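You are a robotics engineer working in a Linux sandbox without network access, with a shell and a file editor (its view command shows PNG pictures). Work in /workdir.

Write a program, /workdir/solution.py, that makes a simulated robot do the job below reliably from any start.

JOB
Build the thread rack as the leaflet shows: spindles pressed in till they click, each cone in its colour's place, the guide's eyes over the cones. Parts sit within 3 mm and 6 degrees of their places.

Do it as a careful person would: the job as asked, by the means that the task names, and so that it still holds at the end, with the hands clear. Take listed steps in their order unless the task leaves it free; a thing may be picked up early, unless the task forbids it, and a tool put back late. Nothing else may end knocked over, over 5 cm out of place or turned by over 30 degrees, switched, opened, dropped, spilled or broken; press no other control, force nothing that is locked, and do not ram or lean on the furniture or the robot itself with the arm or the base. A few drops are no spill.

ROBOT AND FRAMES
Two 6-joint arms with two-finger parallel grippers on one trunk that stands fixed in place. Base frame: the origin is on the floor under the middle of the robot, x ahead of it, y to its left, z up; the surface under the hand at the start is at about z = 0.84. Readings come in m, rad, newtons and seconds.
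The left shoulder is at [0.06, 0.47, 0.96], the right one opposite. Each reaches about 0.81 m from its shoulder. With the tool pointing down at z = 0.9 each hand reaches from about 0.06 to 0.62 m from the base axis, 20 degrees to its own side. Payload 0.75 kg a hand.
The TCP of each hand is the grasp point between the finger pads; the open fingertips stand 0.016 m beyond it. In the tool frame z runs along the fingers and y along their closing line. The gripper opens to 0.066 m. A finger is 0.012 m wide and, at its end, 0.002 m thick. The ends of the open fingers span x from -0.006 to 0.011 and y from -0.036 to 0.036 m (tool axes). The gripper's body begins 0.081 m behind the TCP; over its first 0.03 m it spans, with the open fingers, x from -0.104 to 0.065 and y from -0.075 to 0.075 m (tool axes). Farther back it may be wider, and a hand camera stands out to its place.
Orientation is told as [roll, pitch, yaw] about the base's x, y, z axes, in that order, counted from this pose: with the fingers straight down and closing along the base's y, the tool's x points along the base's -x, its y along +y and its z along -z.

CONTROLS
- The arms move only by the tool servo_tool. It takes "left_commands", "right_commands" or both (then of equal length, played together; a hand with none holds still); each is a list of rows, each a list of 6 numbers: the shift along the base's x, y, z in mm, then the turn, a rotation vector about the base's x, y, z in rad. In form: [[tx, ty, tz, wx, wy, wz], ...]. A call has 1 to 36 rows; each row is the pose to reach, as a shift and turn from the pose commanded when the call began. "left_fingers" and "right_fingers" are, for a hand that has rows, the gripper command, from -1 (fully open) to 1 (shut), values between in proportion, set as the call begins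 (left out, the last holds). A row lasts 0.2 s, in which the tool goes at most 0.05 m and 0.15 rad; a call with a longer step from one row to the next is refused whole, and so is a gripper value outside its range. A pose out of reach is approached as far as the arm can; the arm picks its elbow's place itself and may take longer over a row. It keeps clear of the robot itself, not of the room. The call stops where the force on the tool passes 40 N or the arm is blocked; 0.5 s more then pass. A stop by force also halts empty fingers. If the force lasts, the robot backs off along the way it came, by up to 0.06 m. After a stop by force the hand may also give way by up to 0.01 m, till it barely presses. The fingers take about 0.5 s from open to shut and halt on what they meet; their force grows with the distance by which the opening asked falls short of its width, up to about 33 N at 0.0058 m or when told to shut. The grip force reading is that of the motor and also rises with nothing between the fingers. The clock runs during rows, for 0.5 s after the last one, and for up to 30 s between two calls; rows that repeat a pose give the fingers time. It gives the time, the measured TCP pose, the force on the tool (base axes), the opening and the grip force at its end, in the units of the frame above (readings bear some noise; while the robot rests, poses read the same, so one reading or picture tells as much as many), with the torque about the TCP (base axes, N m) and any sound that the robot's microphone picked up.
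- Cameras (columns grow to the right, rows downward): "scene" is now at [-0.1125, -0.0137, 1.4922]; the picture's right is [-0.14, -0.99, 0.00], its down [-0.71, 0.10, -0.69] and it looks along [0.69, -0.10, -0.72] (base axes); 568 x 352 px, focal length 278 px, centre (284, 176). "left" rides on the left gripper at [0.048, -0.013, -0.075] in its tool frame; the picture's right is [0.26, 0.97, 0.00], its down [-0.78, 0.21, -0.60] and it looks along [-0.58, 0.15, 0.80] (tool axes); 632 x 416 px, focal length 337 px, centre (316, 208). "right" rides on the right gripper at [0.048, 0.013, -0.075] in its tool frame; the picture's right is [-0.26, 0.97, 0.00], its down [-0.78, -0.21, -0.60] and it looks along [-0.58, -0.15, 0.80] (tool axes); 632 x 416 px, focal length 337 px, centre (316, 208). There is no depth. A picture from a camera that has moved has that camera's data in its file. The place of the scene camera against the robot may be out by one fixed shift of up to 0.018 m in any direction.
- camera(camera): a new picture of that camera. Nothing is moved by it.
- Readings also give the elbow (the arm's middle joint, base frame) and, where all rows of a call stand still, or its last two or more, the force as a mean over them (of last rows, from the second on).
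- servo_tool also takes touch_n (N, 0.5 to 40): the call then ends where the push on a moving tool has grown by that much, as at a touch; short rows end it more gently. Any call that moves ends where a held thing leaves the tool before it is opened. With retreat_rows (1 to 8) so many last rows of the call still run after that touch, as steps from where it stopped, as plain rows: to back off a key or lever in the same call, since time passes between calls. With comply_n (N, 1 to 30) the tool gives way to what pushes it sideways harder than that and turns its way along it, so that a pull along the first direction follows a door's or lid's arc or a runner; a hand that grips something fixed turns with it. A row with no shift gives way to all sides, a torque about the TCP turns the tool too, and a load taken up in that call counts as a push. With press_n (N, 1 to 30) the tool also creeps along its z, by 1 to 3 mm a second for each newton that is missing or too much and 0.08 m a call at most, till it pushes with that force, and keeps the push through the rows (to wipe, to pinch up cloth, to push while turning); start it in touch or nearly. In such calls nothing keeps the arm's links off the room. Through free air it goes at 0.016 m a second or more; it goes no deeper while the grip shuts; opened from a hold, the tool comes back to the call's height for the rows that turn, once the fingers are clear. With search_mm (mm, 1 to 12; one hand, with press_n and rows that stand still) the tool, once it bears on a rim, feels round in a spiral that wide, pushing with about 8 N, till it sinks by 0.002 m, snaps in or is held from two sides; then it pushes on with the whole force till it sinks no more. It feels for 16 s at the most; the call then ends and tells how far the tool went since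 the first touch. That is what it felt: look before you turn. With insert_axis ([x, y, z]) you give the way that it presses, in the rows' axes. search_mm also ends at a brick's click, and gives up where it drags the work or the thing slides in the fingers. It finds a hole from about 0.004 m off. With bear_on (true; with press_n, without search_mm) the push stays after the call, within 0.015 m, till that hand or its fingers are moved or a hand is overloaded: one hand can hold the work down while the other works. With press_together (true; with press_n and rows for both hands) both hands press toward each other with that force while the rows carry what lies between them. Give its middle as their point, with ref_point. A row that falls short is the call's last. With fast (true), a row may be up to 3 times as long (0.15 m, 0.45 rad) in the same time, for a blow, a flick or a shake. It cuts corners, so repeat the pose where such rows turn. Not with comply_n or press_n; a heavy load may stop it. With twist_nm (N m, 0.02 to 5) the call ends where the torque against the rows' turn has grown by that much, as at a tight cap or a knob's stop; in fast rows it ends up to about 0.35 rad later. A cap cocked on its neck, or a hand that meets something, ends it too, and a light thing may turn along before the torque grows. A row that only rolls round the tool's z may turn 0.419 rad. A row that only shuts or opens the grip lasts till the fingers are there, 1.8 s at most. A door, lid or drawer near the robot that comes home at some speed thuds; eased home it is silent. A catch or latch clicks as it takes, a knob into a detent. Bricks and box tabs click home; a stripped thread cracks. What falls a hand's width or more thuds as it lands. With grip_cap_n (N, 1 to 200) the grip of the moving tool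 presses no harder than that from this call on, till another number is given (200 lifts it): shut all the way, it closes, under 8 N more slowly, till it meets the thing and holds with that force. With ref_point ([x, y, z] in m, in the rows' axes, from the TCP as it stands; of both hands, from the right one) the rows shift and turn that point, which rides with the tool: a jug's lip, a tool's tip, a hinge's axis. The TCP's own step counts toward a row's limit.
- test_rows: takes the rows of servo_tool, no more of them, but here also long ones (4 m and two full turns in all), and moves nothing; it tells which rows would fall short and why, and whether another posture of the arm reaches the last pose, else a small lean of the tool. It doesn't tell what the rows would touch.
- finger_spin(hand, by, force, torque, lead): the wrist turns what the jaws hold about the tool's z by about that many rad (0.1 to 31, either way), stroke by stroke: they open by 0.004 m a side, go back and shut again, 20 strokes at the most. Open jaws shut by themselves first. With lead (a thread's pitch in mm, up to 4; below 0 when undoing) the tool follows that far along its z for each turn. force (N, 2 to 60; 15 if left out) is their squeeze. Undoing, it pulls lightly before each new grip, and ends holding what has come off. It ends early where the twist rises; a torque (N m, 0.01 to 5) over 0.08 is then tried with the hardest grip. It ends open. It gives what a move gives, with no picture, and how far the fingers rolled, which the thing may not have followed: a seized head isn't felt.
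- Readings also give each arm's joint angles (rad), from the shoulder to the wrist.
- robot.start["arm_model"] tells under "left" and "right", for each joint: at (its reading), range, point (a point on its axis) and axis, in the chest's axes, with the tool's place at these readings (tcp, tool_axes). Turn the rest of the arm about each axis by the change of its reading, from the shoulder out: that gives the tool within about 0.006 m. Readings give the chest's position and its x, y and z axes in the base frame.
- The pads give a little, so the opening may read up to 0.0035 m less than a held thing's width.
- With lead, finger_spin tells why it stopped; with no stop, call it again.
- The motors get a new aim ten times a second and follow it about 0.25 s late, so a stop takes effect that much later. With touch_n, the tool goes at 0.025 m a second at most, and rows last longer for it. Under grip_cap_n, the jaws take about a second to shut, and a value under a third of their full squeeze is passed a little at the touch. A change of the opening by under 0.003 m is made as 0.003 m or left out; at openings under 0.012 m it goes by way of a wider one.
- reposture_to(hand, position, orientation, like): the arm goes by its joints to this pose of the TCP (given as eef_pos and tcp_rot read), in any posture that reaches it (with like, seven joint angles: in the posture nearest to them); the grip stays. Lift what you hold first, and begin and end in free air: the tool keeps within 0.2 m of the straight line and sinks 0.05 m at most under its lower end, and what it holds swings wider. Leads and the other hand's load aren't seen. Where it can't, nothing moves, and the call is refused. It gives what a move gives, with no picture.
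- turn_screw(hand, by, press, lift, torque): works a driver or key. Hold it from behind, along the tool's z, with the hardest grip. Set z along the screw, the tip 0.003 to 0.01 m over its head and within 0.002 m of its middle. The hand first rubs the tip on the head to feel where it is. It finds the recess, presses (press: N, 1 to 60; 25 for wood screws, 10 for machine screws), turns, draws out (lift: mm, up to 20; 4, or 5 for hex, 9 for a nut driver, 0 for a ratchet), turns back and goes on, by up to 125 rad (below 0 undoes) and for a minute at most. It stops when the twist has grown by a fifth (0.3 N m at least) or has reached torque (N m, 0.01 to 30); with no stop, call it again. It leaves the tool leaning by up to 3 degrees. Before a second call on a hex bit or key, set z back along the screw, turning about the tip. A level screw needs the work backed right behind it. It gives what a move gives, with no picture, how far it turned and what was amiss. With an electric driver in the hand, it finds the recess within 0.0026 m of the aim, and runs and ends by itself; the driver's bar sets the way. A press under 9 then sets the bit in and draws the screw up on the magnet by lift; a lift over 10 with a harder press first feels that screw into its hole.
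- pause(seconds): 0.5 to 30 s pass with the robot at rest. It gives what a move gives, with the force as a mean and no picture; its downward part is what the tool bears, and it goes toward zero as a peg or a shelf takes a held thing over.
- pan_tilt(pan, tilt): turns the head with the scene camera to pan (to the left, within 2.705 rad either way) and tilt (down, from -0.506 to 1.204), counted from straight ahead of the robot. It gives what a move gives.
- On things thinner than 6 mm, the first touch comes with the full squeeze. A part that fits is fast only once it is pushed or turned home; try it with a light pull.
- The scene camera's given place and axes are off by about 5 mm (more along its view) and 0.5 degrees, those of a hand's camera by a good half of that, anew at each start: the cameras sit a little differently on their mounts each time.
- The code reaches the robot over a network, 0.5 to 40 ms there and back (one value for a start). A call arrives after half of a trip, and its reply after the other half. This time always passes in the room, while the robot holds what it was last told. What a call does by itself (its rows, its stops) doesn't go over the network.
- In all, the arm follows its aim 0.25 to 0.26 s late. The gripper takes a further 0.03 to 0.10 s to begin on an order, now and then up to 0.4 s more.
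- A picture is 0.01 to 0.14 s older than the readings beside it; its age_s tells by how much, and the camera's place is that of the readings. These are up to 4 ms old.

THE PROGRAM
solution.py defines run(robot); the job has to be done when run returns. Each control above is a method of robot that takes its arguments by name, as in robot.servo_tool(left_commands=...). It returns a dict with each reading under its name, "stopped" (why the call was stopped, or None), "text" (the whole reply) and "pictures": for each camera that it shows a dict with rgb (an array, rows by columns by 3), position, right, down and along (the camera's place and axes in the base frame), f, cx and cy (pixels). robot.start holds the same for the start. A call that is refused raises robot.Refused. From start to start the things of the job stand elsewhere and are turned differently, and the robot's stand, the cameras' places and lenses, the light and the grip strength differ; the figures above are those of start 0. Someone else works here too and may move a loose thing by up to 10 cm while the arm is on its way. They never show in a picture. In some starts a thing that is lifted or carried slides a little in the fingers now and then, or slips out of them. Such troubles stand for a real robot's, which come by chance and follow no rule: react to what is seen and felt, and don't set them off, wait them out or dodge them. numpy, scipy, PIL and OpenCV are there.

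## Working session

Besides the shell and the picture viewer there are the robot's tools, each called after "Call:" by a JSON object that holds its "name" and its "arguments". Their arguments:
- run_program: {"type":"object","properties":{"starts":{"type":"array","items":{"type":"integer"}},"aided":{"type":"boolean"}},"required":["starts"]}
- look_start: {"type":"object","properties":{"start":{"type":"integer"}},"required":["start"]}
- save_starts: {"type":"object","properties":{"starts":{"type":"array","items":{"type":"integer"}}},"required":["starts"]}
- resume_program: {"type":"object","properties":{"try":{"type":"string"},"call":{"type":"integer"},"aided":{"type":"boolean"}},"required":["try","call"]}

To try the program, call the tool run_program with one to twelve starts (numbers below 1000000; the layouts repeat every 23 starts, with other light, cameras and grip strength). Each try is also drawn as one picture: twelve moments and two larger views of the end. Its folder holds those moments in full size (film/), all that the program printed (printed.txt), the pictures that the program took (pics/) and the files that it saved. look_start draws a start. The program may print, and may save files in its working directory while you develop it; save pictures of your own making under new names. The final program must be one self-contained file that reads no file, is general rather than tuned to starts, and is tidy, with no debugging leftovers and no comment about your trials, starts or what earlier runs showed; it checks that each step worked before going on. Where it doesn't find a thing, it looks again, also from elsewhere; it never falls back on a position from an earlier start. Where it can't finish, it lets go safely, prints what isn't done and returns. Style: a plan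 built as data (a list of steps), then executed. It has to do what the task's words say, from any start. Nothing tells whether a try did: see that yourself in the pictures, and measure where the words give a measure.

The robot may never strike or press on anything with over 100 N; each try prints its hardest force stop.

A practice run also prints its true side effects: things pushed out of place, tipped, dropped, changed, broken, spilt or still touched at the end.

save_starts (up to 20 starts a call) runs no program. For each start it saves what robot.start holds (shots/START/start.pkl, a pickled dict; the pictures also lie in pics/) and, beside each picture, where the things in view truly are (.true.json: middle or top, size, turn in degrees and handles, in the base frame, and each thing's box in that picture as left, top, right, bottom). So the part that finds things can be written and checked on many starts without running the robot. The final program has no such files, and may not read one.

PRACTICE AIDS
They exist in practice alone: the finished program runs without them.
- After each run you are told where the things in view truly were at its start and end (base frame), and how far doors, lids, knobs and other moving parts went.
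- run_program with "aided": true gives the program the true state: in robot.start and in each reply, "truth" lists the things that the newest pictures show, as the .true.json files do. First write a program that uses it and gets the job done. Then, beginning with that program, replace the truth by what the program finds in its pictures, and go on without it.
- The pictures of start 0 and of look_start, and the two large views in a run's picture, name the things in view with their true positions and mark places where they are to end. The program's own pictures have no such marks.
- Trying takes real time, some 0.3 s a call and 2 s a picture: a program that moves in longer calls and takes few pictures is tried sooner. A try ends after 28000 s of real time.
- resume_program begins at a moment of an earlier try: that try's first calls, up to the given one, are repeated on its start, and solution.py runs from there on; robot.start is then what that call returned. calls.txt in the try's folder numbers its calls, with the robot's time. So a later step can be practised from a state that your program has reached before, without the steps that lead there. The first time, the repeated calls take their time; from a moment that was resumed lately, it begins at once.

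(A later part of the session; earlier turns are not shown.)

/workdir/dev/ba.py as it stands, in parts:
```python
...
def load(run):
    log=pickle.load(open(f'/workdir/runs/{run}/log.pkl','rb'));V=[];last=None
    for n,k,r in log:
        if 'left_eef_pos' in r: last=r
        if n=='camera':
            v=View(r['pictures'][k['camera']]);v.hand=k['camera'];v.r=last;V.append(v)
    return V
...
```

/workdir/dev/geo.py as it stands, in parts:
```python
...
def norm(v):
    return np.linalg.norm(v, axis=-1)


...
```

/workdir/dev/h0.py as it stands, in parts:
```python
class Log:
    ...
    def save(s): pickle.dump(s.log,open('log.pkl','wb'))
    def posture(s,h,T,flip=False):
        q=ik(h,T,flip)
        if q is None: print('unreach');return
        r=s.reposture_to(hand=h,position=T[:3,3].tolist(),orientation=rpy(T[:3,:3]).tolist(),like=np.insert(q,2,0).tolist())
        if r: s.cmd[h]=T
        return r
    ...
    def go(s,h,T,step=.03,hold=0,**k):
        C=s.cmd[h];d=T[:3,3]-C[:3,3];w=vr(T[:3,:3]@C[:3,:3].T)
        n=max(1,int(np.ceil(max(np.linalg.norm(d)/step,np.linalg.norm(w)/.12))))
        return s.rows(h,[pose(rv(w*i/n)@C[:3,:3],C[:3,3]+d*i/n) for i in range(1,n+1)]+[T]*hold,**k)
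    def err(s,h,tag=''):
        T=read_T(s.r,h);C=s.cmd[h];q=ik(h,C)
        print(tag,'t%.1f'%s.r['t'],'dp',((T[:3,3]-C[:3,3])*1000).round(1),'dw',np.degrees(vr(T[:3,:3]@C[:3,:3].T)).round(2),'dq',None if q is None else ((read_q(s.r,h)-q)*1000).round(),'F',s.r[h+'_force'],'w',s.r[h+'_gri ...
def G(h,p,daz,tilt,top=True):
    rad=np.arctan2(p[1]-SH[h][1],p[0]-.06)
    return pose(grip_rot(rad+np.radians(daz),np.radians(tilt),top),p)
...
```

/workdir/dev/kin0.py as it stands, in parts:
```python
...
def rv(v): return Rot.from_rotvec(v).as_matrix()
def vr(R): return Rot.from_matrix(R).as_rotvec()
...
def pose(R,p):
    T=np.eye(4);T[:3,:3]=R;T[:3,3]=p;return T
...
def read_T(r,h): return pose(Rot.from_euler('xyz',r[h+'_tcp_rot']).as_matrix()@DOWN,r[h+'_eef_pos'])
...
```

```bash
cd /workdir; cat dev/ba.py dev/ba1.py dev/ba3.py dev/ke2.py dev/e4.py dev/e3.py; cat dev/o2.txt; cat zoom.py mont.py
```

```text
import pickle,sys,json
for f in ['geo.py','solids.py','dims.py','vis0.py']: exec(open('/workdir/dev/'+f).read())
np.set_printoptions(precision=2,suppress=True,linewidth=170)
def load(run):
    log=pickle.load(open(f'/workdir/runs/{run}/log.pkl','rb'));V=[];last=None
    for n,k,r in log:
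        if 'left_eef_pos' in r: last=r
        if n=='camera':
            v=View(r['pictures'][k['camera']]);v.hand=k['camera'];v.r=last;V.append(v)
    return V
def draw(v,things):
    im=cv2.resize(v.rgb[...,::-1],None,fx=2,fy=2)
    for sh,T in things:
        ok,uv,n,I=v.contour(sh,T,[o for o in things if o[1] is not T])
        for p in uv[ok]: cv2.circle(im,tuple((p*2+.5).round().astype(int)),1,(0,255,0),-1)
    return im
def sheet(ims,out,cols=3,sc=.5):
    ims=[cv2.resize(i,None,fx=sc,fy=sc,interpolation=cv2.INTER_AREA) for i in ims]
    h=max(i.shape[0] for i in ims); w=max(i.shape[1] for i in ims);rows=(len(ims)+cols-1)//cols
    M=np.zeros((rows*h,cols*w,3),np.uint8)
    for k,i in enumerate(ims): M[k//cols*h:k//cols*h+i.shape[0],k%cols*w:k%cols*w+i.shape[1]]=i
    cv2.imwrite(out,M)
exec(open('/workdir/dev/ba.py').read())
V=[v for v in load('004_start0') if v.hand!='scene' and v.r[v.hand+'_gripper_width']>.06]
for h in ('left','right'):
    m=np.percentile([v.rgb.max(2) for v in V if v.hand==h],85,axis=0)<75
    m=ndimage.binary_opening(m,iterations=2);m=ndimage.binary_dilation(m,iterations=4)
    for v in V:
        if v.hand==h: v.mask=m
z=.851
W=[('board',pose((.46,-.09,z))),('base',pose((.525,-.09,z))),('mast',pose((.51,.235,z))),('guide',pose((.405,-.09,z)))]+[('spindle',pose((x,.09,z))) for x in (.365,.46,.555)]+[('pad',pose(p)) for p in [(.33,.235,z),(.39,.335,.84),(.606,.165,z)]]+[('holder',pose(p)) for p in [(.515,-.251,z),(.397,-.29,z)]]+[('cone',pose(p)) for p in [(.555,-.37,z),(.46,-.37,z)]]
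def things(d,W):
    S=make(d);return [(S[n],T) for n,T in W]
def coarse(v,th):
    gx=cv2.Sobel(cv2.GaussianBlur(v.im,(0,0),1.5),-1,1,0)/8;gy=cv2.Sobel(cv2.GaussianBlur(v.im,(0,0),1.5),-1,0,1)/8
    best=(-1,None);T0=v.pose
    for roll in np.radians([-6,-4,-2,0,2,4,6]):
      for dz in (-.012,0,.012):
        v.pose=T0@pose((0,0,dz),rot_z(roll))
        cs=[v.contour(sh,T) for sh,T in th];uv=np.vstack([c[1][c[0]] for c in cs])[::3];n=np.vstack([c[2][c[0]] for c in cs])[::3]
        sh=np.array([(a,b) for a in range(-50,51,3) for b in range(-50,51,3)])
        g=(uv[None]+sh[:,None]).astype(np.float32)
        r=norm(cv2.remap(gx,g[...,0],g[...,1],1)*n[None,:,:1]+cv2.remap(gy,g[...,0],g[...,1],1)*n[None,:,1:])
        sc=(r/(r+6)).mean(1);j=sc.argmax()
        if sc[j]>best[0]: best=(sc[j],v.pose@pose(rotation=turn([sh[j,1]/v.f/1.15,-sh[j,0]/v.f/1.15,0])))
    v.pose=best[1]
def match(v,th,sig):
    out=[]
    for i,(sh,T) in enumerate(th):
        ok,uv,n,I=v.contour(sh,T,[o for o in th if o[1] is not T])
        if ok.sum()<3: continue
        off,g=v.search(uv[ok],n[ok],sig)
        out.append((i,np.flatnonzero(ok),uv[ok]+off[:,None]*n[ok],n[ok],g**2/(g**2+36),len(ok)))
    return out
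def campose(v,th,sig):
    M=match(v,th,sig);X=np.vstack([apply(th[i][1],th[i][0].contour(apply(inverse(th[i][1]),v.pose[:3,3]))[0][k]) for i,k,*_ in M])
    uv,n,w=[np.concatenate([m[j] for m in M]) for j in (2,3,4)]
    f=lambda x:np.r_[w*((v.project(X,moved(v.pose,x[:3]*.001,x[3:]*.005))-uv)*n).sum(1),x*.05]
    r=optimize.least_squares(f,np.zeros(6),loss='cauchy',f_scale=sig/3)
    v.pose=moved(v.pose,r.x[:3]*.001,r.x[3:]*.005);return np.median(np.abs(r.fun))
if __name__=='__main__':
    th=things(DIM,W)
    for v in V:
        coarse(v,th)
        for sig in (10,8,6,4,3,2,2): e=campose(v,th,sig)
        g=gap(v.read,v.pose);print(v.hand,g[:3]*1000,g[3:]/DEG,round(e,2))
    pickle.dump([v.pose for v in V],open('poses.pkl','wb'))
    sheet([draw(v,th) for v in V],'../v/a.png',5,.3)
exec(open('/workdir/dev/ba1.py').read().split("if __name__")[0])
import scipy.sparse as sp
V2=[v for v in load('005_start0') if v.hand!='scene'][:25]
for v in V2: v.mask=[u for u in V if u.hand==v.hand][0].mask
for v,p in zip(V,pickle.load(open('poses.pkl','rb'))): v.pose=p
V+=V2
for v,p in zip(V,pickle.load(open('ba2.pkl','rb'))[2]): v.pose=p[1]
GAM=float(sys.argv[1])
for v in V:
    im=(v.rgb/np.float32(255))**GAM;im=(im*255/GAM*2**(GAM-1)).astype(np.float32);y=im.mean(2,keepdims=True);v.im=cv2.GaussianBlur(y+1.5*(im-y),(0,0),.6)

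_seg,_circ=segment,circle
def segment(a,b,count=None): return _seg(a,b,count or (50 if norm(np.array(a)-b)>110 else 14))
def circle(z,r,at=(0,0),count=None): return _circ(z,r,at,count or 36)
Frustum_outline=Frustum.outline
Frustum.outline=lambda s,eye,count: Frustum_outline(s,eye,20) or [(np.zeros((20,3))+s.at+[0,0,(s.z0+s.z1)/2],np.tile([0,0,1.],(20,1)))]*2
keys=[k for k in DIM if k not in('geh','gw','sh')]
for it,sig in enumerate((3,2,2,2,1.5,1.5,1.5,1.2,1.2,1,1,1,1,1)):
    th=things(DIM,W);M=[match(v,th,sig) for v in V]
    pert=[things({**DIM,k:DIM[k]+.01},W) for k in keys]
    nk=len(keys);N=nk+2*len(W)+6*len(V);H=np.zeros((N,N));b=np.zeros(N);allr=[]
    for vi,(v,Mv) in enumerate(zip(V,M)):
        for i,k,uv,n,w,cnt in Mv:
            sh,T=th[i];e=apply(inverse(T),v.pose[:3,3])
            P,_,I=sh.contour(e);X=apply(T,P[k]);res=lambda X,C=None:((v.project(X,C)-uv)*n).sum(1)
            r=res(X);J=np.zeros((len(r),N))
            p0=v.project(X);amb=np.zeros(len(r),bool)
            D=norm(p0[:,None]-p0[None]);Dn=np.abs(((p0[:,None]-p0[None])*n[:,None]).sum(2))
            amb=((D<12)&(Dn<2.5)&(I[k][:,None]!=I[k][None])&(np.abs(n@n.T)>.9)).any(1)
            for j,pt in enumerate(pert):
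                P2=pt[i][0].contour(e)[0]
                if P2.shape==P.shape and not np.array_equal(P,P2): J[:,j]=(res(apply(T,P2[k]))-r)/.01
            if W[i][0] in('pad','holder','guide'):
                for a in range(2): J[:,nk+2*i+a]=(res(X+np.eye(3)[a]*1e-5)-r)/.01
            for a in range(6):
                d=np.eye(6)[a]*1e-5;J[:,nk+2*len(W)+6*vi+a]=(res(X,moved(v.pose,d[:3],d[3:]))-r)/.01
            ww=w/(1+(r/(sig/3))**2)*np.where(amb,.05,1);H+=J.T@(J*ww[:,None]);b-=J.T@(r*ww);allr.append(r[w>.5])
    x=np.linalg.solve(H+np.eye(N)*.02,b)
    for j,k in enumerate(keys): DIM[k]+=float(np.clip(x[j],-2,2))
    W=[(n,moved(T,np.r_[x[nk+2*i:nk+2*i+2],0]*.001)) for i,(n,T) in enumerate(W)]
    for vi,v in enumerate(V):
        d=x[nk+2*len(W)+6*vi:][:6]*.001;v.pose=moved(v.pose,d[:3],d[3:])
    if it==13: print(it,np.median(np.abs(np.concatenate(allr))),flush=True)
sd=np.sqrt(np.diag(np.linalg.inv(H+np.eye(N)*.02)))
print(', '.join('%s=%.2f'%(k,DIM[k]) for k,s in zip(keys,sd)))
for n,T in W: print(n,T[:3,3]*1000,end='; ')
pickle.dump((DIM,W,[(v.hand,v.pose,v.read,{k:x for k,x in v.r.items() if k not in('pictures','truth')}) for v in V]),open('ba3_%s.pkl'%GAM,'wb'))
th=things(DIM,W)
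sheet([draw(V[i],th) for i in (2,10,28,34,40,45)],'../v/a.png',2,.7)
import kin0,pickle,numpy as np
exec(open('geo.py').read())
np.set_printoptions(precision=1,suppress=True,linewidth=190)
DIM,W,V=pickle.load(open('ba3_2.2.pkl','rb'))
def chain(h,q):
    a=q*kin0.SG[h];S=kin0.SH[h];ax=[];pt=[]
    R=rot_z(a[0]);ax+=[UP,R[:,1]];pt+=[S,S];R=R@rot_y(a[1]);p=S+R@[.06,0,.3];ax+=[R[:,1]];pt+=[p];e=p
    R=R@rot_y(a[2]-np.pi/2);p=p+R@[.3,0,0];ax+=[R[:,0]];R=R@rot_x(a[3]);ax+=[R[:,1]];R=R@rot_y(a[4]);ax+=[R[:,0]];pt+=[p,p,p];R=R@rot_x(a[5])
    T=pose(p+R@[.1997,0,0],R@kin0.E0);ax=np.array(ax);pt=np.array(pt)
    J=np.r_[np.cross(ax,T[:3,3]-pt).T,ax.T]
    ms=[(1,.8,S+.68*(e-S)),(2,.75,(e+p)/2),(5,.65,apply(T,[-.008,0,-.11]))]
    tau=np.array([sum(np.dot(ax[j],np.cross(c-pt[j],-UP*9.8*m)) for k,m,c in ms if k>=j) for j in range(6)])
    return T,J,tau
for h in('right','left'):
    D=[(p,rd,kin0.read_q(r,h),kin0.read_T(r,h)) for hh,p,rd,r in V if hh==h]
    M=[inverse(T)@rd for p,rd,q,T in D];m=M[-1] if h=='left' else M[-4]
    for name in ('off','off+sag','off+sag+play'):
        A=[];Y=[]
        for p,rd,q,T in D:
            Tr=rd@inverse(m);y=gap(Tr,p@inverse(m))
            if norm(y[:3])>.012: continue
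            _,J,tau=chain(h,q);R=Tr[:3,:3]
            cols=[J*.02,np.block([[R,0*R],[0*R,R]])*.003,np.eye(6)[:,:3]*.001]
            if 'sag' in name: cols+=[(J*tau*[0,.005,.005,.03,.03,.03])]
            if 'play' in name: cols+=[(J*np.tanh(tau/.05)*.01)[:,3:]]
            A.append(np.hstack(cols));Y.append(y)
        A=np.array(A);Y=np.array(Y);w=np.ones(len(A));sc=np.array([1,1,1,.15,.15,.15])/.0005
        for it in range(6):
            Aw=(A*sc[:,None]*w[:,None,None]).reshape(-1,A.shape[2]);x=np.linalg.solve(Aw.T@Aw+np.eye(A.shape[2]),Aw.T@(Y*sc*w[:,None]).ravel())
            r=Y-A@x;w=1/np.sqrt(1+(norm(r*sc)/3)**2)
        print(h,name,'med',np.median(np.abs(r),0)*1e3,'p90',np.percentile(np.abs(r),90,axis=0)*1e3);print('   ',x)
    print(tau)
def run(robot):
    L=Log(robot);h='right'
    T=G(h,(.49,-.09,.98),-20,35)
    L.posture(h,G(h,(.40,-.22,1.10),-20,35))
    L.go(h,T);L.pause(seconds=30);L.pause(seconds=30)
    def e(tag):
        M=read_T(L.r,h);print(tag,((ik(h,M)-ik(h,L.cmd[h]))*1000).round(1),((M[:3,3]-T[:3,3])*1000).round(1))
    e('rest')
    for a in (.02,.1,.5,2):
        for i in range(6):
            L.go(h,pose(T[:3,:3],T[:3,3]+[0,0,a*.001*(i%2==0)]));e('wig%g'%a)
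    for i in range(4):
        L.go(h,T,hold=10);e('hold')
    for i in range(5):
        L.go(h,T,right_fingers=-1+.3*(i%2==0));e('fing')
    for i in range(3):
        L.servo_tool(left_commands=[[0,0,20*(-1)**i,0,0,0]]*3);e('left')
    for i in range(6):
        L.go(h,pose(T[:3,:3],T[:3,3]+[0,0,.05]));L.go(h,T,step=.01,hold=2);e('rep')
    print('\n'*400+'end')
def run(robot):
    L=Log(robot);h='right'
    T=G(h,(.49,-.09,.98),-20,35)
    L.posture(h,G(h,(.40,-.22,1.10),-20,35))
    L.go(h,T);L.err(h,'arr')
    for s in (.5,.5,1,2,4,8): L.pause(seconds=s);L.err(h,'pause')
    for i in range(4): L.go(h,T);L.err(h,'hold')
    q0=ik(h,T)
    for sgn in (1,-1):
        for i in range(8):
            q0=q0+sgn*.004;L.go(h,fk(h,q0));L.err(h,'stair%d'%sgn)
    rng=np.random.default_rng(0)
    for amp,n in ((.02,8),(.02,16),(0,8)):
      for k in range(4):
        L.go(h,fk(h,q0+rng.choice([-1,1],6)*.04))
        L.rows(h,[fk(h,q0+amp*(1-i/n)*(-1)**(i//2)*np.array([.4,1,-1,.6,.6,.6])) for i in range(n)]+[fk(h,q0)]);L.err(h,'dith%d'%n)
    T=G(h,(.40,-.2,.90),-20,20)
    L.go(h,G(h,(.40,-.2,.98),-20,20),right_fingers=1);L.go(h,T);L.err(h,'above')
    for tn in (2,5):
        r=L.go(h,G(h,(.40,-.2,.84),-20,20),step=.005,touch_n=tn);L.err(h,'touch');print(r['text'][:200].split('\n')[:2],r['right_eef_pos'])
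        r=L.servo_tool(right_commands=[[0]*6]*2);print(r['right_eef_pos'],r['right_force'])
        r=L.servo_tool(right_commands=[[0,0,20,0,0,0],[0,0,40,0,0,0]]);print(r['right_eef_pos'],r['right_force'],r['right_tcp_rot'])
        L.posture(h,T);L.err(h,'repost')
    print(L.test_rows(right_commands=[[300,0,0,0,0,0]])['text'])
    print(L.test_rows(right_commands=[[0,0,0,0,0,0]]))
    L.save()
13 0.18400451540947427
bt=17.78, hx=-22.03, hy=85.01, hr=5.35, sx=41.70, so=13.73, si=6.63, mat=1.67, str_=13.88, sth=19.30, mb=19.87, mbh=29.39, spr=4.95, spt=3.41, spc=6.27, mt=4.47, mc=3.84, pr=27.87, ph=8.71, pb=5.56, h0=18.90, h1=14.45, hb=5.54, c0=23.46, cz0=9.56, cr0=27.73, cz1=96.97, cr1=19.03, ct=9.52, cb=6.86, ct0=9.52, gh=10.72, gz=21.52, gb=4.54, gl=91.33, gz0=0.43, gz1=11.47, gex=-64.29, gey=85.00, gez=3.02, ger=8.42, gei=5.11
board [460. -90. 851.]; base [525. -90. 851.]; mast [510. 235. 851.]; guide [404.97 -89.99 851.  ]; spindle [365.  90. 851.]; spindle [460.  90. 851.]; spindle [555.  90. 851.]; pad [329.84 235.15 851.  ]; pad [389.8  335.03 840.  ]; pad [606.13 164.97 851.  ]; holder [ 514.99 -251.02  851.  ]; holder [ 396.92 -290.03  851.  ]; cone [ 555. -370.  851.]; cone [ 460. -370.  851.]; import cv2,numpy as np
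def zoom(items,out,cols=3,size=480,gamma=1.0):
    ims=[]
    for f,cx,cy,r in items:
        im=cv2.imread(f) if isinstance(f,str) else f
        s=size/(2*r)
        M=np.array([[s,0,-(cx-r)*s],[0,s,-(cy-r)*s]])
        z=cv2.warpAffine(im,M,(size,size),flags=cv2.INTER_CUBIC)
        z=(255*(z/255.)**gamma).astype(np.uint8)
        ims.append(z)
    rows=(len(ims)+cols-1)//cols
    M=np.zeros((rows*size,cols*size,3),np.uint8)
    for k,i in enumerate(ims): M[k//cols*size:(k//cols+1)*size,k%cols*size:(k%cols+1)*size]=i
    cv2.imwrite(out,M)
import sys,cv2,numpy as np
def mont(files,out,cols=3,scale=1.0,crop=None,label=True):
    ims=[]
    for f in files:
        im=cv2.imread(f)
        if crop: im=im[crop[1]:crop[3],crop[0]:crop[2]]
        im=cv2.resize(im,None,fx=scale,fy=scale,interpolation=cv2.INTER_CUBIC if scale>1 else cv2.INTER_AREA)
        if label: cv2.putText(im,f[-34:],(4,14),cv2.FONT_HERSHEY_SIMPLEX,0.45,(0,255,255),1)
        ims.append(im)
    h=max(i.shape[0] for i in ims); w=max(i.shape[1] for i in ims)
    rows=(len(ims)+cols-1)//cols
    M=np.zeros((rows*h,cols*w,3),np.uint8)
    for k,i in enumerate(ims): M[k//cols*h:k//cols*h+i.shape[0],k%cols*w:k%cols*w+i.shape[1]]=i
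    cv2.imwrite(out,M)
if __name__=='__main__':
    mont(sys.argv[4:],sys.argv[1],int(sys.argv[2]),float(sys.argv[3]))
```

View /workdir/start0/pics/000_scene.png

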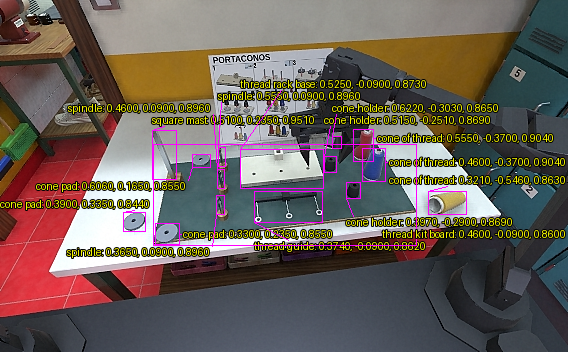

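View /workdir/v/a.png

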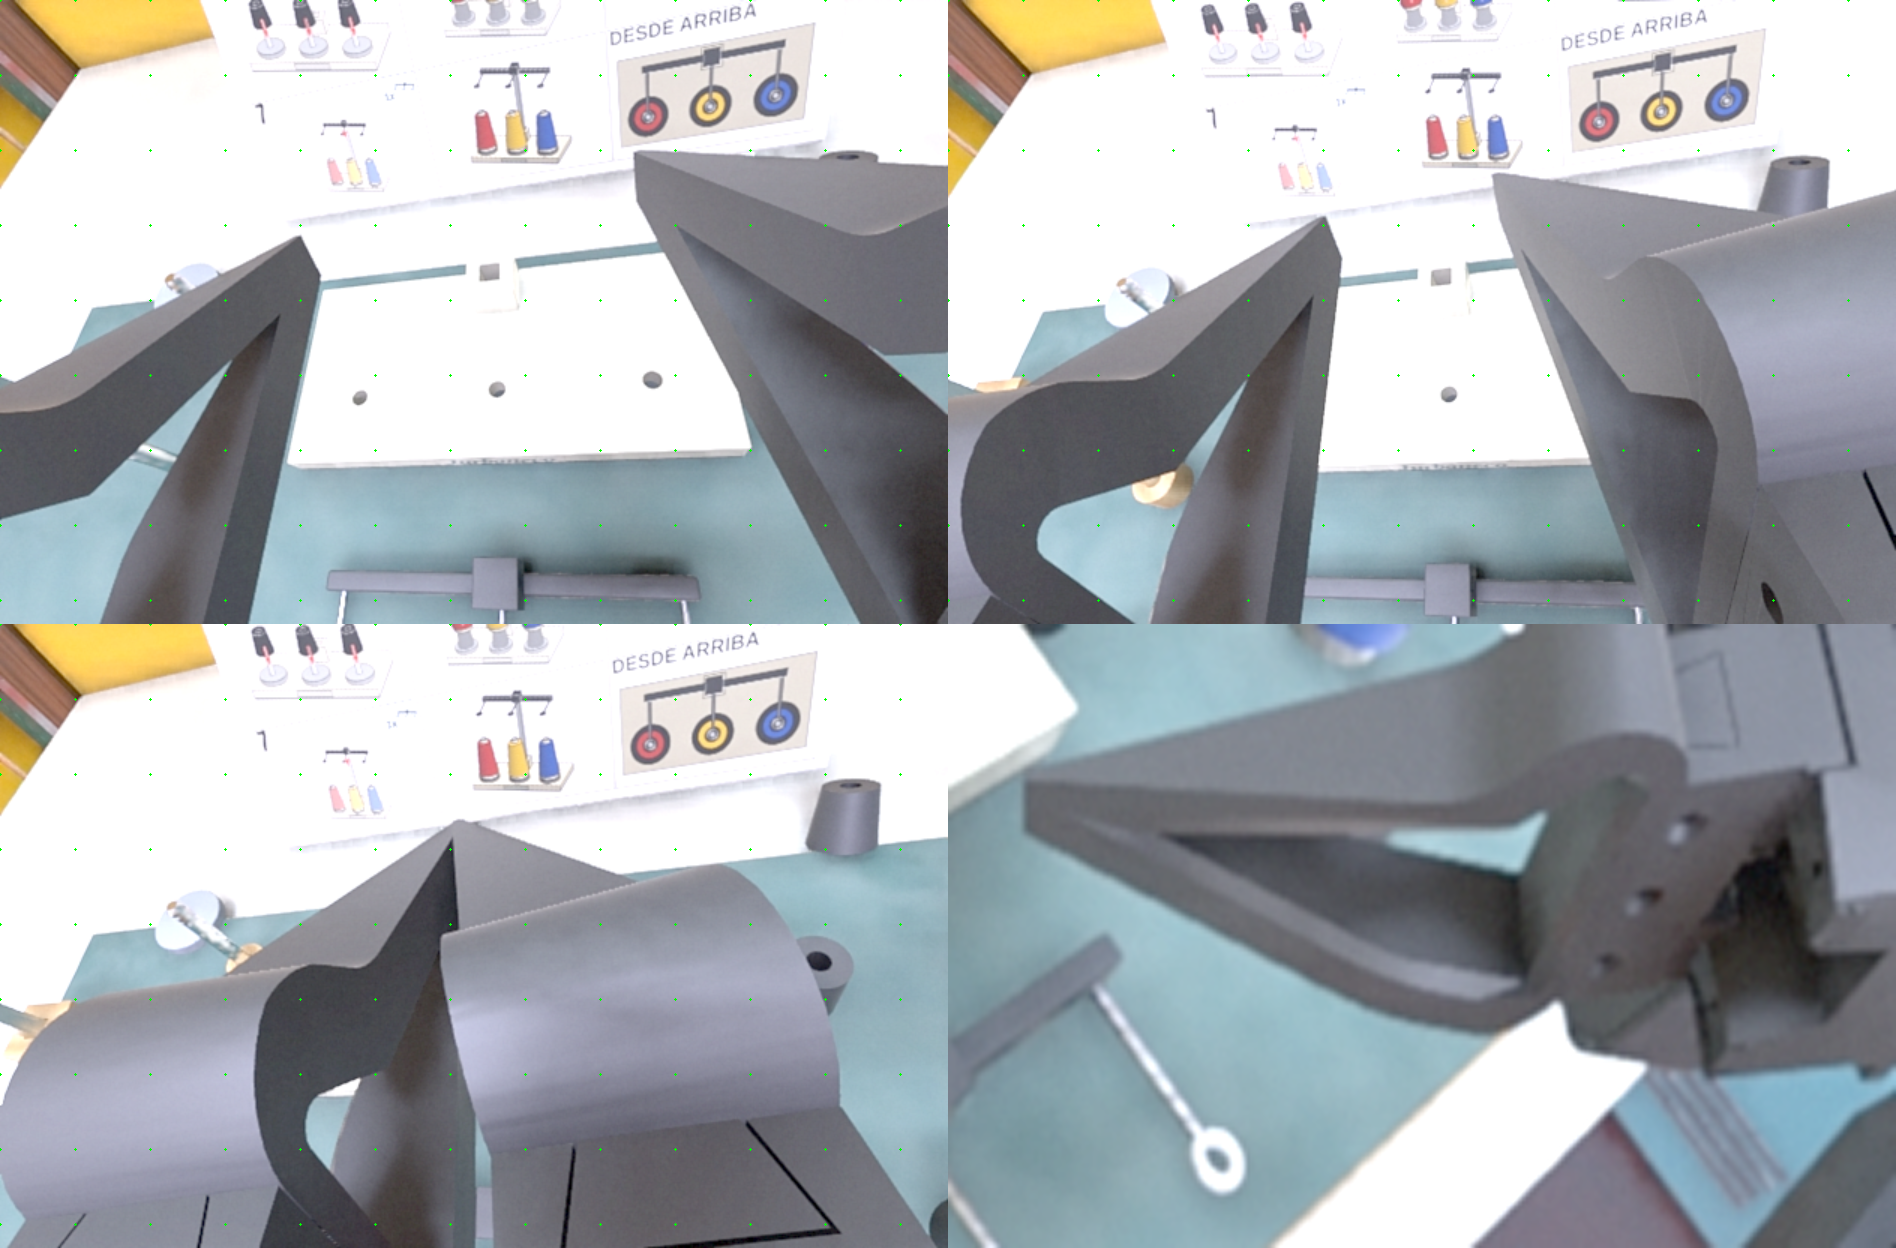

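```bash
cd /workdir; python3 -c "
import pickle
L=pickle.load(open('runs/004_start0/log.pkl','rb'))
for n,k,r in L[:6]:
    print(n,list(r.keys())[-6:], len(r.get('truth',[])))
for t in L[0][2]['truth']: print(t)
print(L[1][2]['text'][:1500])
"; python3 mont.py v/a.png 4 0.85 $(for i in 1 2 3 4 6 7 8 10 12 13 15 16; do echo shots/$i/pics/*scene.png; done)
```

```text
start ['chest position', 'chest axes', 'head pan, tilt', 'truth', 'pictures', 'arm_model'] 16
reposture_to ['right_elbow', 'chest position', 'chest axes', 'head pan, tilt', 'truth', 'pictures'] 16
camera ['stopped', 'text', 'taken', 'truth', 'pictures'] 16
camera ['stopped', 'text', 'taken', 'truth', 'pictures'] 16
servo_tool ["right joints allow a turn about the tool's z of", 'chest position', 'chest axes', 'head pan, tilt', 'truth', 'pictures'] 16
camera ['stopped', 'text', 'taken', 'truth', 'pictures'] 16
{'name': 'cone pad', 'centre': [0.33, 0.235, 0.855], 'size': [0.056, 0.056, 0.009], 'yaw': 109.0, 'tilt': 0, 'foot_top_z': [0.851, 0.86]}
{'name': 'cone holder', 'centre': [0.515, -0.251, 0.869], 'size': [0.038, 0.038, 0.036], 'yaw': -86.0, 'tilt': 0, 'foot_top_z': [0.851, 0.887]}
{'name': 'cone pad', 'centre': [0.39, 0.335, 0.844], 'size': [0.056, 0.056, 0.009], 'yaw': -67.0, 'tilt': 0, 'foot_top_z': [0.84, 0.849]}
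{'name': 'cone holder', 'centre': [0.397, -0.29, 0.869], 'size': [0.038, 0.038, 0.036], 'yaw': -49.0, 'tilt': 0, 'foot_top_z': [0.851, 0.887]}
{'name': 'cone pad', 'centre': [0.606, 0.165, 0.855], 'size': [0.056, 0.056, 0.009], 'yaw': 38.0, 'tilt': 0, 'foot_top_z': [0.851, 0.86]}
{'name': 'cone holder', 'centre': [0.622, -0.303, 0.865], 'size': [0.038, 0.038, 0.036], 'yaw': 106.0, 'tilt': 29, 'foot_top_z': [0.837, 0.892]}
{'name': 'cone of thread', 'centre': [0.555, -0.37, 0.904], 'size': [0.055, 0.055, 0.106], 'yaw': -90.0, 'tilt': 0, 'foot_top_z': [0.851, 0.957]}
{'name': 'cone of thread', 'centre': [0.321, -0.546, 0.863], 'size': [0.055, 0.055, 0.106], 'yaw': -173.0, 'tilt': 96, 'foot_top_z': [0.819, 0.907]}
{'name': 'cone of thread', 'centre': [0.46, -0.37, 0.904], 'size': [0.055, 0.055, 0.106], 'yaw': -90.0, 'tilt': 0, 'foot_top_z': [0.851, 0.957]}
{'name': 'square mast', 'centre': [0.51, 0.235, 0.951], 'size': [0.012, 0.012, 0.2], 'yaw': -90.0, 'tilt': 0, 'foot_top_z': [0.851, 1.051]}
{'name': 'thread guide', 'centre': [0.374, -0.09, 0.862], 'size': [0.188, 0.084, 0.022], 'yaw': -90.0, 'tilt': 0, 'foot_top_z': [0.851, 0.873]}
{'name': 'spindle', 'centre': [0.365, 0.09, 0.896], 'size': [0.01, 0.01, 0.09], 'yaw': -90.0, 'tilt': 0, 'foot_top_z': [0.851, 0.941]}
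{'name': 'spindle', 'centre': [0.46, 0.09, 0.896], 'size': [0.01, 0.01, 0.09], 'yaw': -90.0, 'tilt': 0, 'foot_top_z': [0.851, 0.941]}
{'name': 'spindle', 'centre': [0.555, 0.09, 0.896], 'size': [0.01, 0.01, 0.09], 'yaw': -90.0, 'tilt': 0, 'foot_top_z': [0.851, 0.941]}
{'name': 'thread kit board', 'centre': [0.46, -0.09, 0.86], 'size': [0.72, 0.3, 0.041], 'yaw': -90.0, 'tilt': 0, 'foot_top_z': [0.84, 0.881]}
{'name': 'thread rack base', 'centre': [0.525, -0.09, 0.873], 'size': [0.25, 0.12, 0.044], 'yaw': -90.0, 'tilt': 0, 'foot_top_z': [0.851, 0.895]}
t: 3.3
left_eef_pos: [0.3428, 0.6988, 1.0772]
left_tcp_rot: [-0.016, 0.021, 0.004]
left_force: [0.7, 1.4, 1.3]
left_wrist_torque: [0.0, 0.06, 0.01]
left_gripper_width: 0.066
left_finger_force: 0.0
left_joint angles: [-0.681, 0.033, 0.0, 1.473, -0.002, 1.662, -0.677]
left_elbow: [0.1139, 0.5141, 1.258]
right_eef_pos: [0.3996, -0.2172, 1.0889]
right_tcp_rot: [0.005, 0.581, -2.854]
right_force: [3.9, 5.7, 3.2]
right_wrist_torque: [0.01, 0.12, -0.13]
right_gripper_width: 0.066
right_finger_force: 0.0
right_joint angles: [0.761, -0.12, 0.0, 1.723, -0.3, 1.033, -2.58]
right_elbow: [0.0769, -0.4542, 1.2648]
chest position: [-0.0, -0.0, 0.9601]
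chest axes: [[1.0, 0.0, 0.0], [0.0, 1.0, 0.0], [0.0, 0.0, 1.0]]
head pan, tilt: [-0.143, 0.803]
```

View /workdir/v/a.png

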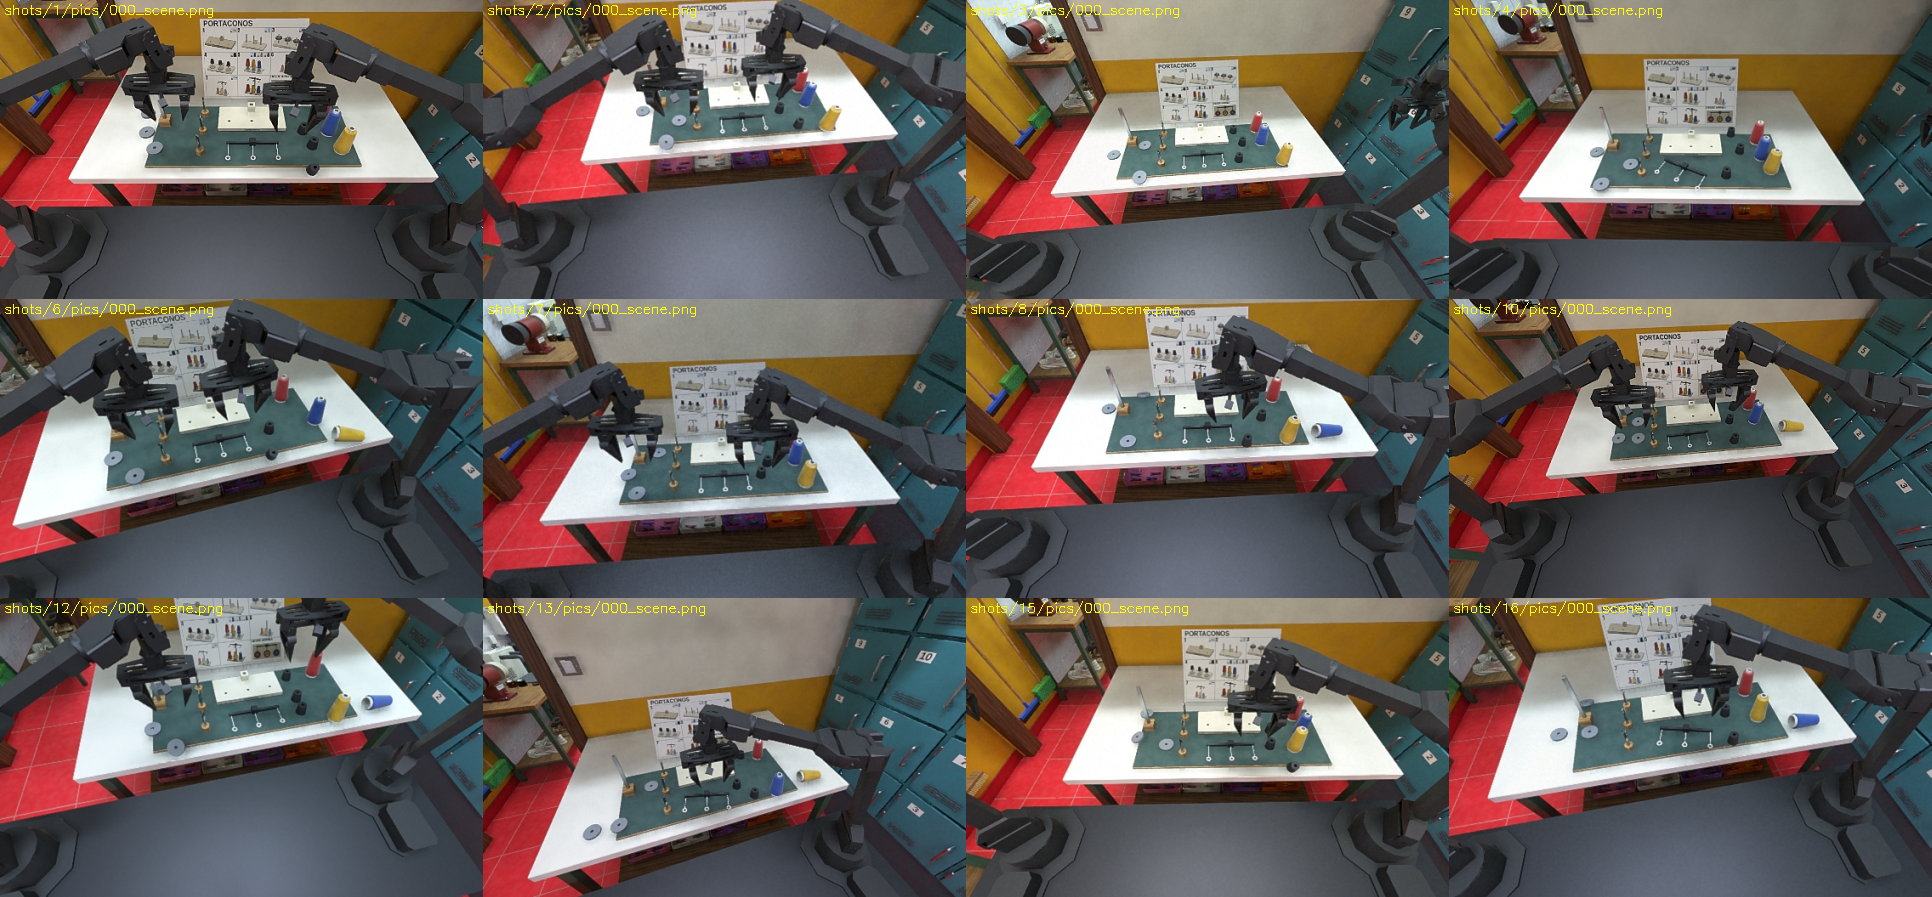

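```bash
cd /workdir; cat >> dev/h0.py <<'EOF'
MOUNT={'right':pose(np.array([[-.257,.967,0],[-.776,-.207,-.596],[-.576,-.152,.803]]).T,[.0487,.013,-.075]),'left':pose(np.array([[.257,.967,0],[-.776,.207,-.596],[-.576,.152,.803]]).T,[.0487,-.013,-.075])}
def watch(h,p,daz,tilt,back):
    T=G(h,p,daz,tilt);T[:3,3]=np.array(p)-T[:3,:3]@(MOUNT[h][:3,3]+MOUNT[h][:3,2]*back);return T
def true(L,name,near):
    c=[t for t in L.r['truth'] if t['name']==name];return min(c,key=lambda t:np.linalg.norm(np.array(t['centre'])-near))
def up(T,dz,dx=0,dy=0): return pose(T[:3,:3],T[:3,3]+[dx,dy,dz])
def reach(L,h,T,n=3):
    for i in range(n):
        M=read_T(L.r,h);C=L.cmd[h]
        L.go(h,pose(rv(vr(T[:3,:3]@M[:3,:3].T))@C[:3,:3],C[:3,3]+T[:3,3]-M[:3,3]))
def say(r):
    print('  >',[l for l in r['text'].split('\n') if not l.startswith(('left','right','chest','head','t:'))])
EOF
cat > dev/e5.py <<'EOF'
def run(robot):
    L=Log(robot);h='left';o='right'
    try:
        sp=np.array([.46,.09,.925]);T=G(h,sp,15,45)
        L.posture(h,up(T,.10));L.posture(o,watch(o,(.46,.09,.92),-15,60,.17))
        L.go(h,up(T,.04),left_fingers=0);L.go(h,T,step=.01);reach(L,h,T,1)
        L.camera(camera=h);L.camera(camera=o)
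        L.go(h,L.cmd[h],hold=3,left_fingers=1);L.err(h,'shut');print(true(L,'spindle',sp))
        L.camera(camera=h);L.camera(camera=o)
        L.go(h,up(L.cmd[h],.075),step=.01);L.err(h,'lift');print(true(L,'spindle',sp))
        L.camera(camera=h);L.camera(camera=o)
        L.go(o,watch(o,(.503,-.005,.89),-15,55,.15));
        hole=np.array([.503,-.005,.869+.045+.008])
        T=G(h,hole+[0,0,.029],15,45)
        L.go(h,up(T,.03));L.go(h,T,step=.01)
        for i in range(5):
            t=true(L,'spindle',hole);d=hole-t['centre'];print(t['centre'],t['tilt']);L.go(h,up(L.cmd[h],d[2]*.5,d[0],d[1]))
        L.camera(camera=h);L.camera(camera=o);L.err(h,'hover')
        for i in range(10):
            r=L.go(h,up(L.cmd[h],-.004));t=true(L,'spindle',hole);print(i,t['centre'],t['tilt'],r['left_eef_pos'],r['left_force']);
        L.camera(camera=h);L.camera(camera=o)
    finally: L.save()
EOF
cat dev/kin0.py dev/h0.py dev/e5.py > solution.py
```

```text
(no output)
```

Call:
{"name": "run_program", "arguments": {"starts": [0], "aided": true}}

```text
start 0: the program ran to its end; ended at 29 s after 35 calls; force stops 1, the hardest at 45 N; side effects: ts mast is still touched; picture: runs/008_start0/film.png
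truly, at the start (base frame, m): cone pad middle [0.33, 0.235, 0.855], turned 109.0 degrees; cone holder middle [0.515, -0.251, 0.869], turned -86.0 degrees; cone pad middle [0.39, 0.335, 0.844], turned -67.0 degrees; cone holder middle [0.397, -0.29, 0.869], turned -49.0 degrees; cone pad middle [0.606, 0.165, 0.855], turned 38.0 degrees; cone holder middle [0.622, -0.303, 0.865], turned 106.0 degrees; cone of thread middle [0.555, -0.37, 0.904], turned -90.0 degrees; cone of thread middle [0.321, -0.546, 0.863], turned -173.0 degrees; cone of thread middle [0.46, -0.37, 0.904], turned -90.0 degrees; square mast middle [0.51, 0.235, 0.951], turned -90.0 degrees; thread guide middle [0.374, -0.09, 0.862], turned -90.0 degrees; spindle middle [0.365, 0.09, 0.896], turned -90.0 degrees; spindle middle [0.46, 0.09, 0.896], turned -90.0 degrees; spindle middle [0.555, 0.09, 0.896], turned -90.0 degrees; thread kit board middle [0.46, -0.09, 0.86], turned -90.0 degrees; thread rack base middle [0.525, -0.09, 0.873], turned -90.0 degrees
truly, at the end (base frame, m): cone pad middle [0.335, 0.222, 0.855], turned 108.0 degrees; cone pad middle [0.39, 0.335, 0.844], turned -67.0 degrees; cone holder middle [0.398, -0.303, 0.869], turned -50.0 degrees; cone pad middle [0.611, 0.15, 0.855], turned 38.0 degrees; cone holder middle [0.625, -0.315, 0.864], turned 115.0 degrees; cone of thread middle [0.555, -0.385, 0.904], turned -90.0 degrees; cone of thread middle [0.321, -0.546, 0.863], turned -173.0 degrees; cone of thread middle [0.46, -0.384, 0.904], turned -91.0 degrees; square mast middle [0.664, 0.15, 0.964], turned -88.0 degrees; thread guide middle [0.377, -0.103, 0.862], turned -91.0 degrees; spindle middle [0.369, 0.077, 0.896], turned -91.0 degrees; spindle middle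 [0.464, 0.075, 0.896], turned -91.0 degrees; spindle middle [0.559, 0.075, 0.896], turned -90.0 degrees; thread rack base middle [0.528, -0.104, 0.873], turned -90.0 degrees; thread kit board middle [0.463, -0.105, 0.86], turned -91.0 degrees; leaflet middle [0.779, -0.107, 0.973], turned -90.0 degrees
STOPPED stopped (left hand): the arm was blocked (hand on something outside); the commanded pose is now the measured one
STOPPED stopped in row 4 (left hand): the force on the tool passed its limit at 45 N (the readings are from after the stop); the commanded pose is now the measured one
shut t11.0 dp [162.  230.5  73.3] dw [-0.81 -4.55 31.01] dq [-463. -222.  128. -135.   80.  143.] F [1.0, 1.6, 0.3] w 0.0058 33.1
{'name': 'spindle', 'centre': [0.464, 0.075, 0.896], 'size': [0.01, 0.01, 0.09], 'yaw': -91.0, 'tilt': 0, 'foot_top_z': [0.851, 0.941]}
lift t13.1 dp [155.7 216.7  59.2] dw [-0.57 -3.11 29.81] dq [-437. -174.   85. -108.   83.  117.] F [0.4, -0.2, -5.1] w 0.0048 33.1
{'name': 'spindle', 'centre': [0.464, 0.075, 0.896], 'size': [0.01, 0.01, 0.09], 'yaw': -91.0, 'tilt': 0, 'foot_top_z': [0.851, 0.941]}
[0.464, 0.075, 0.896] 0
[0.464, 0.075, 0.896] 0
[0.464, 0.075, 0.896] 0
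[0.464, 0.075, 0.896] 0
[0.464, 0.075, 0.896] 0
hover t21.7 dp [ -8.7 554.3  12.2] dw [-1.47 -4.13 29.85] dq None F [-3.8, 2.5, 1.1] w 0.0048 33.6
0 [0.464, 0.075, 0.896] 0 [0.6906, 0.148, 1.0026] [4.7, -4.2, -3.9]
1 [0.464, 0.075, 0.896] 0 [0.6896, 0.1484, 1.0032] [13.5, -9.2, 0.0]
2 [0.464, 0.075, 0.896] 0 [0.6901, 0.1486, 1.0015] [12.3, -8.3, 1.0]
3 [0.464, 0.075, 0.896] 0 [0.6902, 0.1484, 0.9981] [13.2, -8.3, 0.1]
4 [0.464, 0.075, 0.896] 0 [0.6895, 0.1486, 0.9929] [14.6, -9.0, 0.0]
5 [0.464, 0.075, 0.896] 0 [0.6899, 0.1484, 0.9916] [12.0, -8.7, 0.2]
6 [0.464, 0.075, 0.896] 0 [0.69, 0.148, 0.9865] [14.0, -9.8, 0.7]
7 [0.464, 0.075, 0.896] 0 [0.6898, 0.148, 0.9812] [14.3, -9.9, 0.5]
8 [0.464, 0.075, 0.896] 0 [0.6904, 0.1476, 0.9802] [13.0, -9.3, 0.1]
9 [0.464, 0.075, 0.896] 0 [0.69, 0.1486, 0.9753] [13.2, -8.7, -0.1]
```

```bash
cd /workdir; python3 - <<'EOF'
s=open('dev/e5.py').read()
s=s.replace("sp=np.array([.46,.09,.925])","sp=np.array([.365,.09,.925])").replace("L.posture(h,up(T,.10));L.posture(o,watch(o,(.46,.09,.92),-15,60,.17))","L.posture(h,G(h,(.28,.35,1.15),15,45));L.posture(o,watch(o,(.365,.09,.92),-15,60,.19));L.go(h,up(T,.12))")
open('dev/e5.py','w').write(s)
EOF
cat dev/kin0.py dev/h0.py dev/e5.py > solution.py
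```

```text
(no output)
```

Call:
{"name": "run_program", "arguments": {"starts": [0], "aided": true}}

```text
start 0: the program ran to its end; ended at 31 s after 36 calls; force stops 0; side effects: ts pin1 is still touched; picture: runs/009_start0/film.png
truly, at the start (base frame, m): cone pad middle [0.33, 0.235, 0.855], turned 109.0 degrees; cone holder middle [0.515, -0.251, 0.869], turned -86.0 degrees; cone pad middle [0.39, 0.335, 0.844], turned -67.0 degrees; cone holder middle [0.397, -0.29, 0.869], turned -49.0 degrees; cone pad middle [0.606, 0.165, 0.855], turned 38.0 degrees; cone holder middle [0.622, -0.303, 0.865], turned 106.0 degrees; cone of thread middle [0.555, -0.37, 0.904], turned -90.0 degrees; cone of thread middle [0.321, -0.546, 0.863], turned -173.0 degrees; cone of thread middle [0.46, -0.37, 0.904], turned -90.0 degrees; square mast middle [0.51, 0.235, 0.951], turned -90.0 degrees; thread guide middle [0.374, -0.09, 0.862], turned -90.0 degrees; spindle middle [0.365, 0.09, 0.896], turned -90.0 degrees; spindle middle [0.46, 0.09, 0.896], turned -90.0 degrees; spindle middle [0.555, 0.09, 0.896], turned -90.0 degrees; thread kit board middle [0.46, -0.09, 0.86], turned -90.0 degrees; thread rack base middle [0.525, -0.09, 0.873], turned -90.0 degrees
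truly, at the end (base frame, m): cone pad middle [0.315, 0.245, 0.855], turned 109.0 degrees; cone holder middle [0.505, -0.24, 0.869], turned -85.0 degrees; cone pad middle [0.39, 0.335, 0.844], turned -67.0 degrees; cone holder middle [0.388, -0.28, 0.869], turned -49.0 degrees; cone holder middle [0.617, -0.295, 0.864], turned 99.0 degrees; cone of thread middle [0.547, -0.359, 0.904], turned -89.0 degrees; cone of thread middle [0.321, -0.546, 0.863], turned -173.0 degrees; cone of thread middle [0.452, -0.359, 0.904], turned -89.0 degrees; square mast middle [0.495, 0.247, 0.951], turned -89.0 degrees; thread guide middle [0.362, -0.08, 0.862], turned -89.0 degrees; spindle middle [0.512, -0.007, 0.913], turned -78.0 degrees; spindle middle [0.446, 0.101, 0.896], turned -89.0 degrees; spindle middle [0.541, 0.102, 0.896], turned -90.0 degrees; thread rack base middle [0.513, -0.079, 0.873], turned -89.0 degrees; thread kit board middle [0.448, -0.079, 0.86], turned -89.0 degrees; leaflet middle [0.779, -0.107, 0.973], turned -90.0 degrees
shut t12.9 dp [20.3 -8.3 44.9] dw [-6.75 -2.23  2.68] dq [-31. -55. -48.   3. -15.  32.] F [0.7, 9.0, 33.5] w 0.0052 33.0
{'name': 'spindle', 'centre': [0.365, 0.09, 0.896], 'size': [0.01, 0.01, 0.09], 'yaw': -90.0, 'tilt': 0, 'foot_top_z': [0.851, 0.941]}
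lift t15.1 dp [  2.4   7.5 -26.6] dw [1.07 2.71 2.4 ] dq [-17.  45.  18.   5. -15.  36.] F [9.4, -8.0, -12.6] w 0.0056 33.0
{'name': 'spindle', 'centre': [0.35, 0.103, 0.897], 'size': [0.01, 0.01, 0.09], 'yaw': -83.0, 'tilt': 5, 'foot_top_z': [0.851, 0.942]}
[0.497, 0.008, 0.917] 11
[0.504, 0.002, 0.914] 12
[0.505, 0.001, 0.914] 12
[0.507, -0.001, 0.914] 13
[0.508, -0.001, 0.914] 13
hover t23.6 dp [ 28.   30.9 -16.2] dw [1.4  0.65 2.32] dq [-66.   4.  36.   7. -23. -24.] F [-7.7, 18.1, 3.6] w 0.0052 32.7
0 [0.509, -0.002, 0.914] 12 [0.5256, -0.0087, 0.9538] [2.4, 5.7, 9.0]
1 [0.51, -0.003, 0.914] 12 [0.5264, -0.0095, 0.9539] [-0.6, 9.6, 9.1]
2 [0.511, -0.004, 0.914] 12 [0.5269, -0.0098, 0.9539] [-0.2, 9.8, 10.5]
3 [0.511, -0.005, 0.914] 12 [0.5276, -0.0111, 0.9531] [0.8, 8.0, 11.9]
4 [0.511, -0.005, 0.914] 12 [0.5279, -0.0119, 0.953] [-0.9, 9.7, 12.5]
5 [0.512, -0.006, 0.914] 13 [0.5285, -0.0128, 0.9531] [0.7, 8.0, 14.9]
6 [0.512, -0.006, 0.914] 14 [0.5292, -0.0135, 0.9529] [0.9, 8.1, 17.3]
7 [0.512, -0.007, 0.913] 14 [0.5296, -0.0141, 0.9527] [-2.1, 9.9, 17.3]
8 [0.512, -0.007, 0.913] 14 [0.53, -0.0147, 0.9526] [-3.1, 12.7, 18.4]
9 [0.512, -0.007, 0.913] 15 [0.5302, -0.015, 0.9526] [0.5, 8.2, 17.1]
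```

```bash
cd /workdir; ls runs/009_start0/pics/*.png; python3 mont.py v/a.png 3 1 $(ls runs/009_start0/pics/*.png | grep -v 000_ | head -9)
```

```text
runs/009_start0/pics/000_left.png
runs/009_start0/pics/000_right.png
runs/009_start0/pics/000_scene.png
runs/009_start0/pics/009_left.png
runs/009_start0/pics/010_right.png
runs/009_start0/pics/012_left.png
runs/009_start0/pics/013_right.png
runs/009_start0/pics/015_left.png
runs/009_start0/pics/016_right.png
runs/009_start0/pics/027_left.png
runs/009_start0/pics/028_right.png
runs/009_start0/pics/040_left.png
runs/009_start0/pics/041_right.png
```

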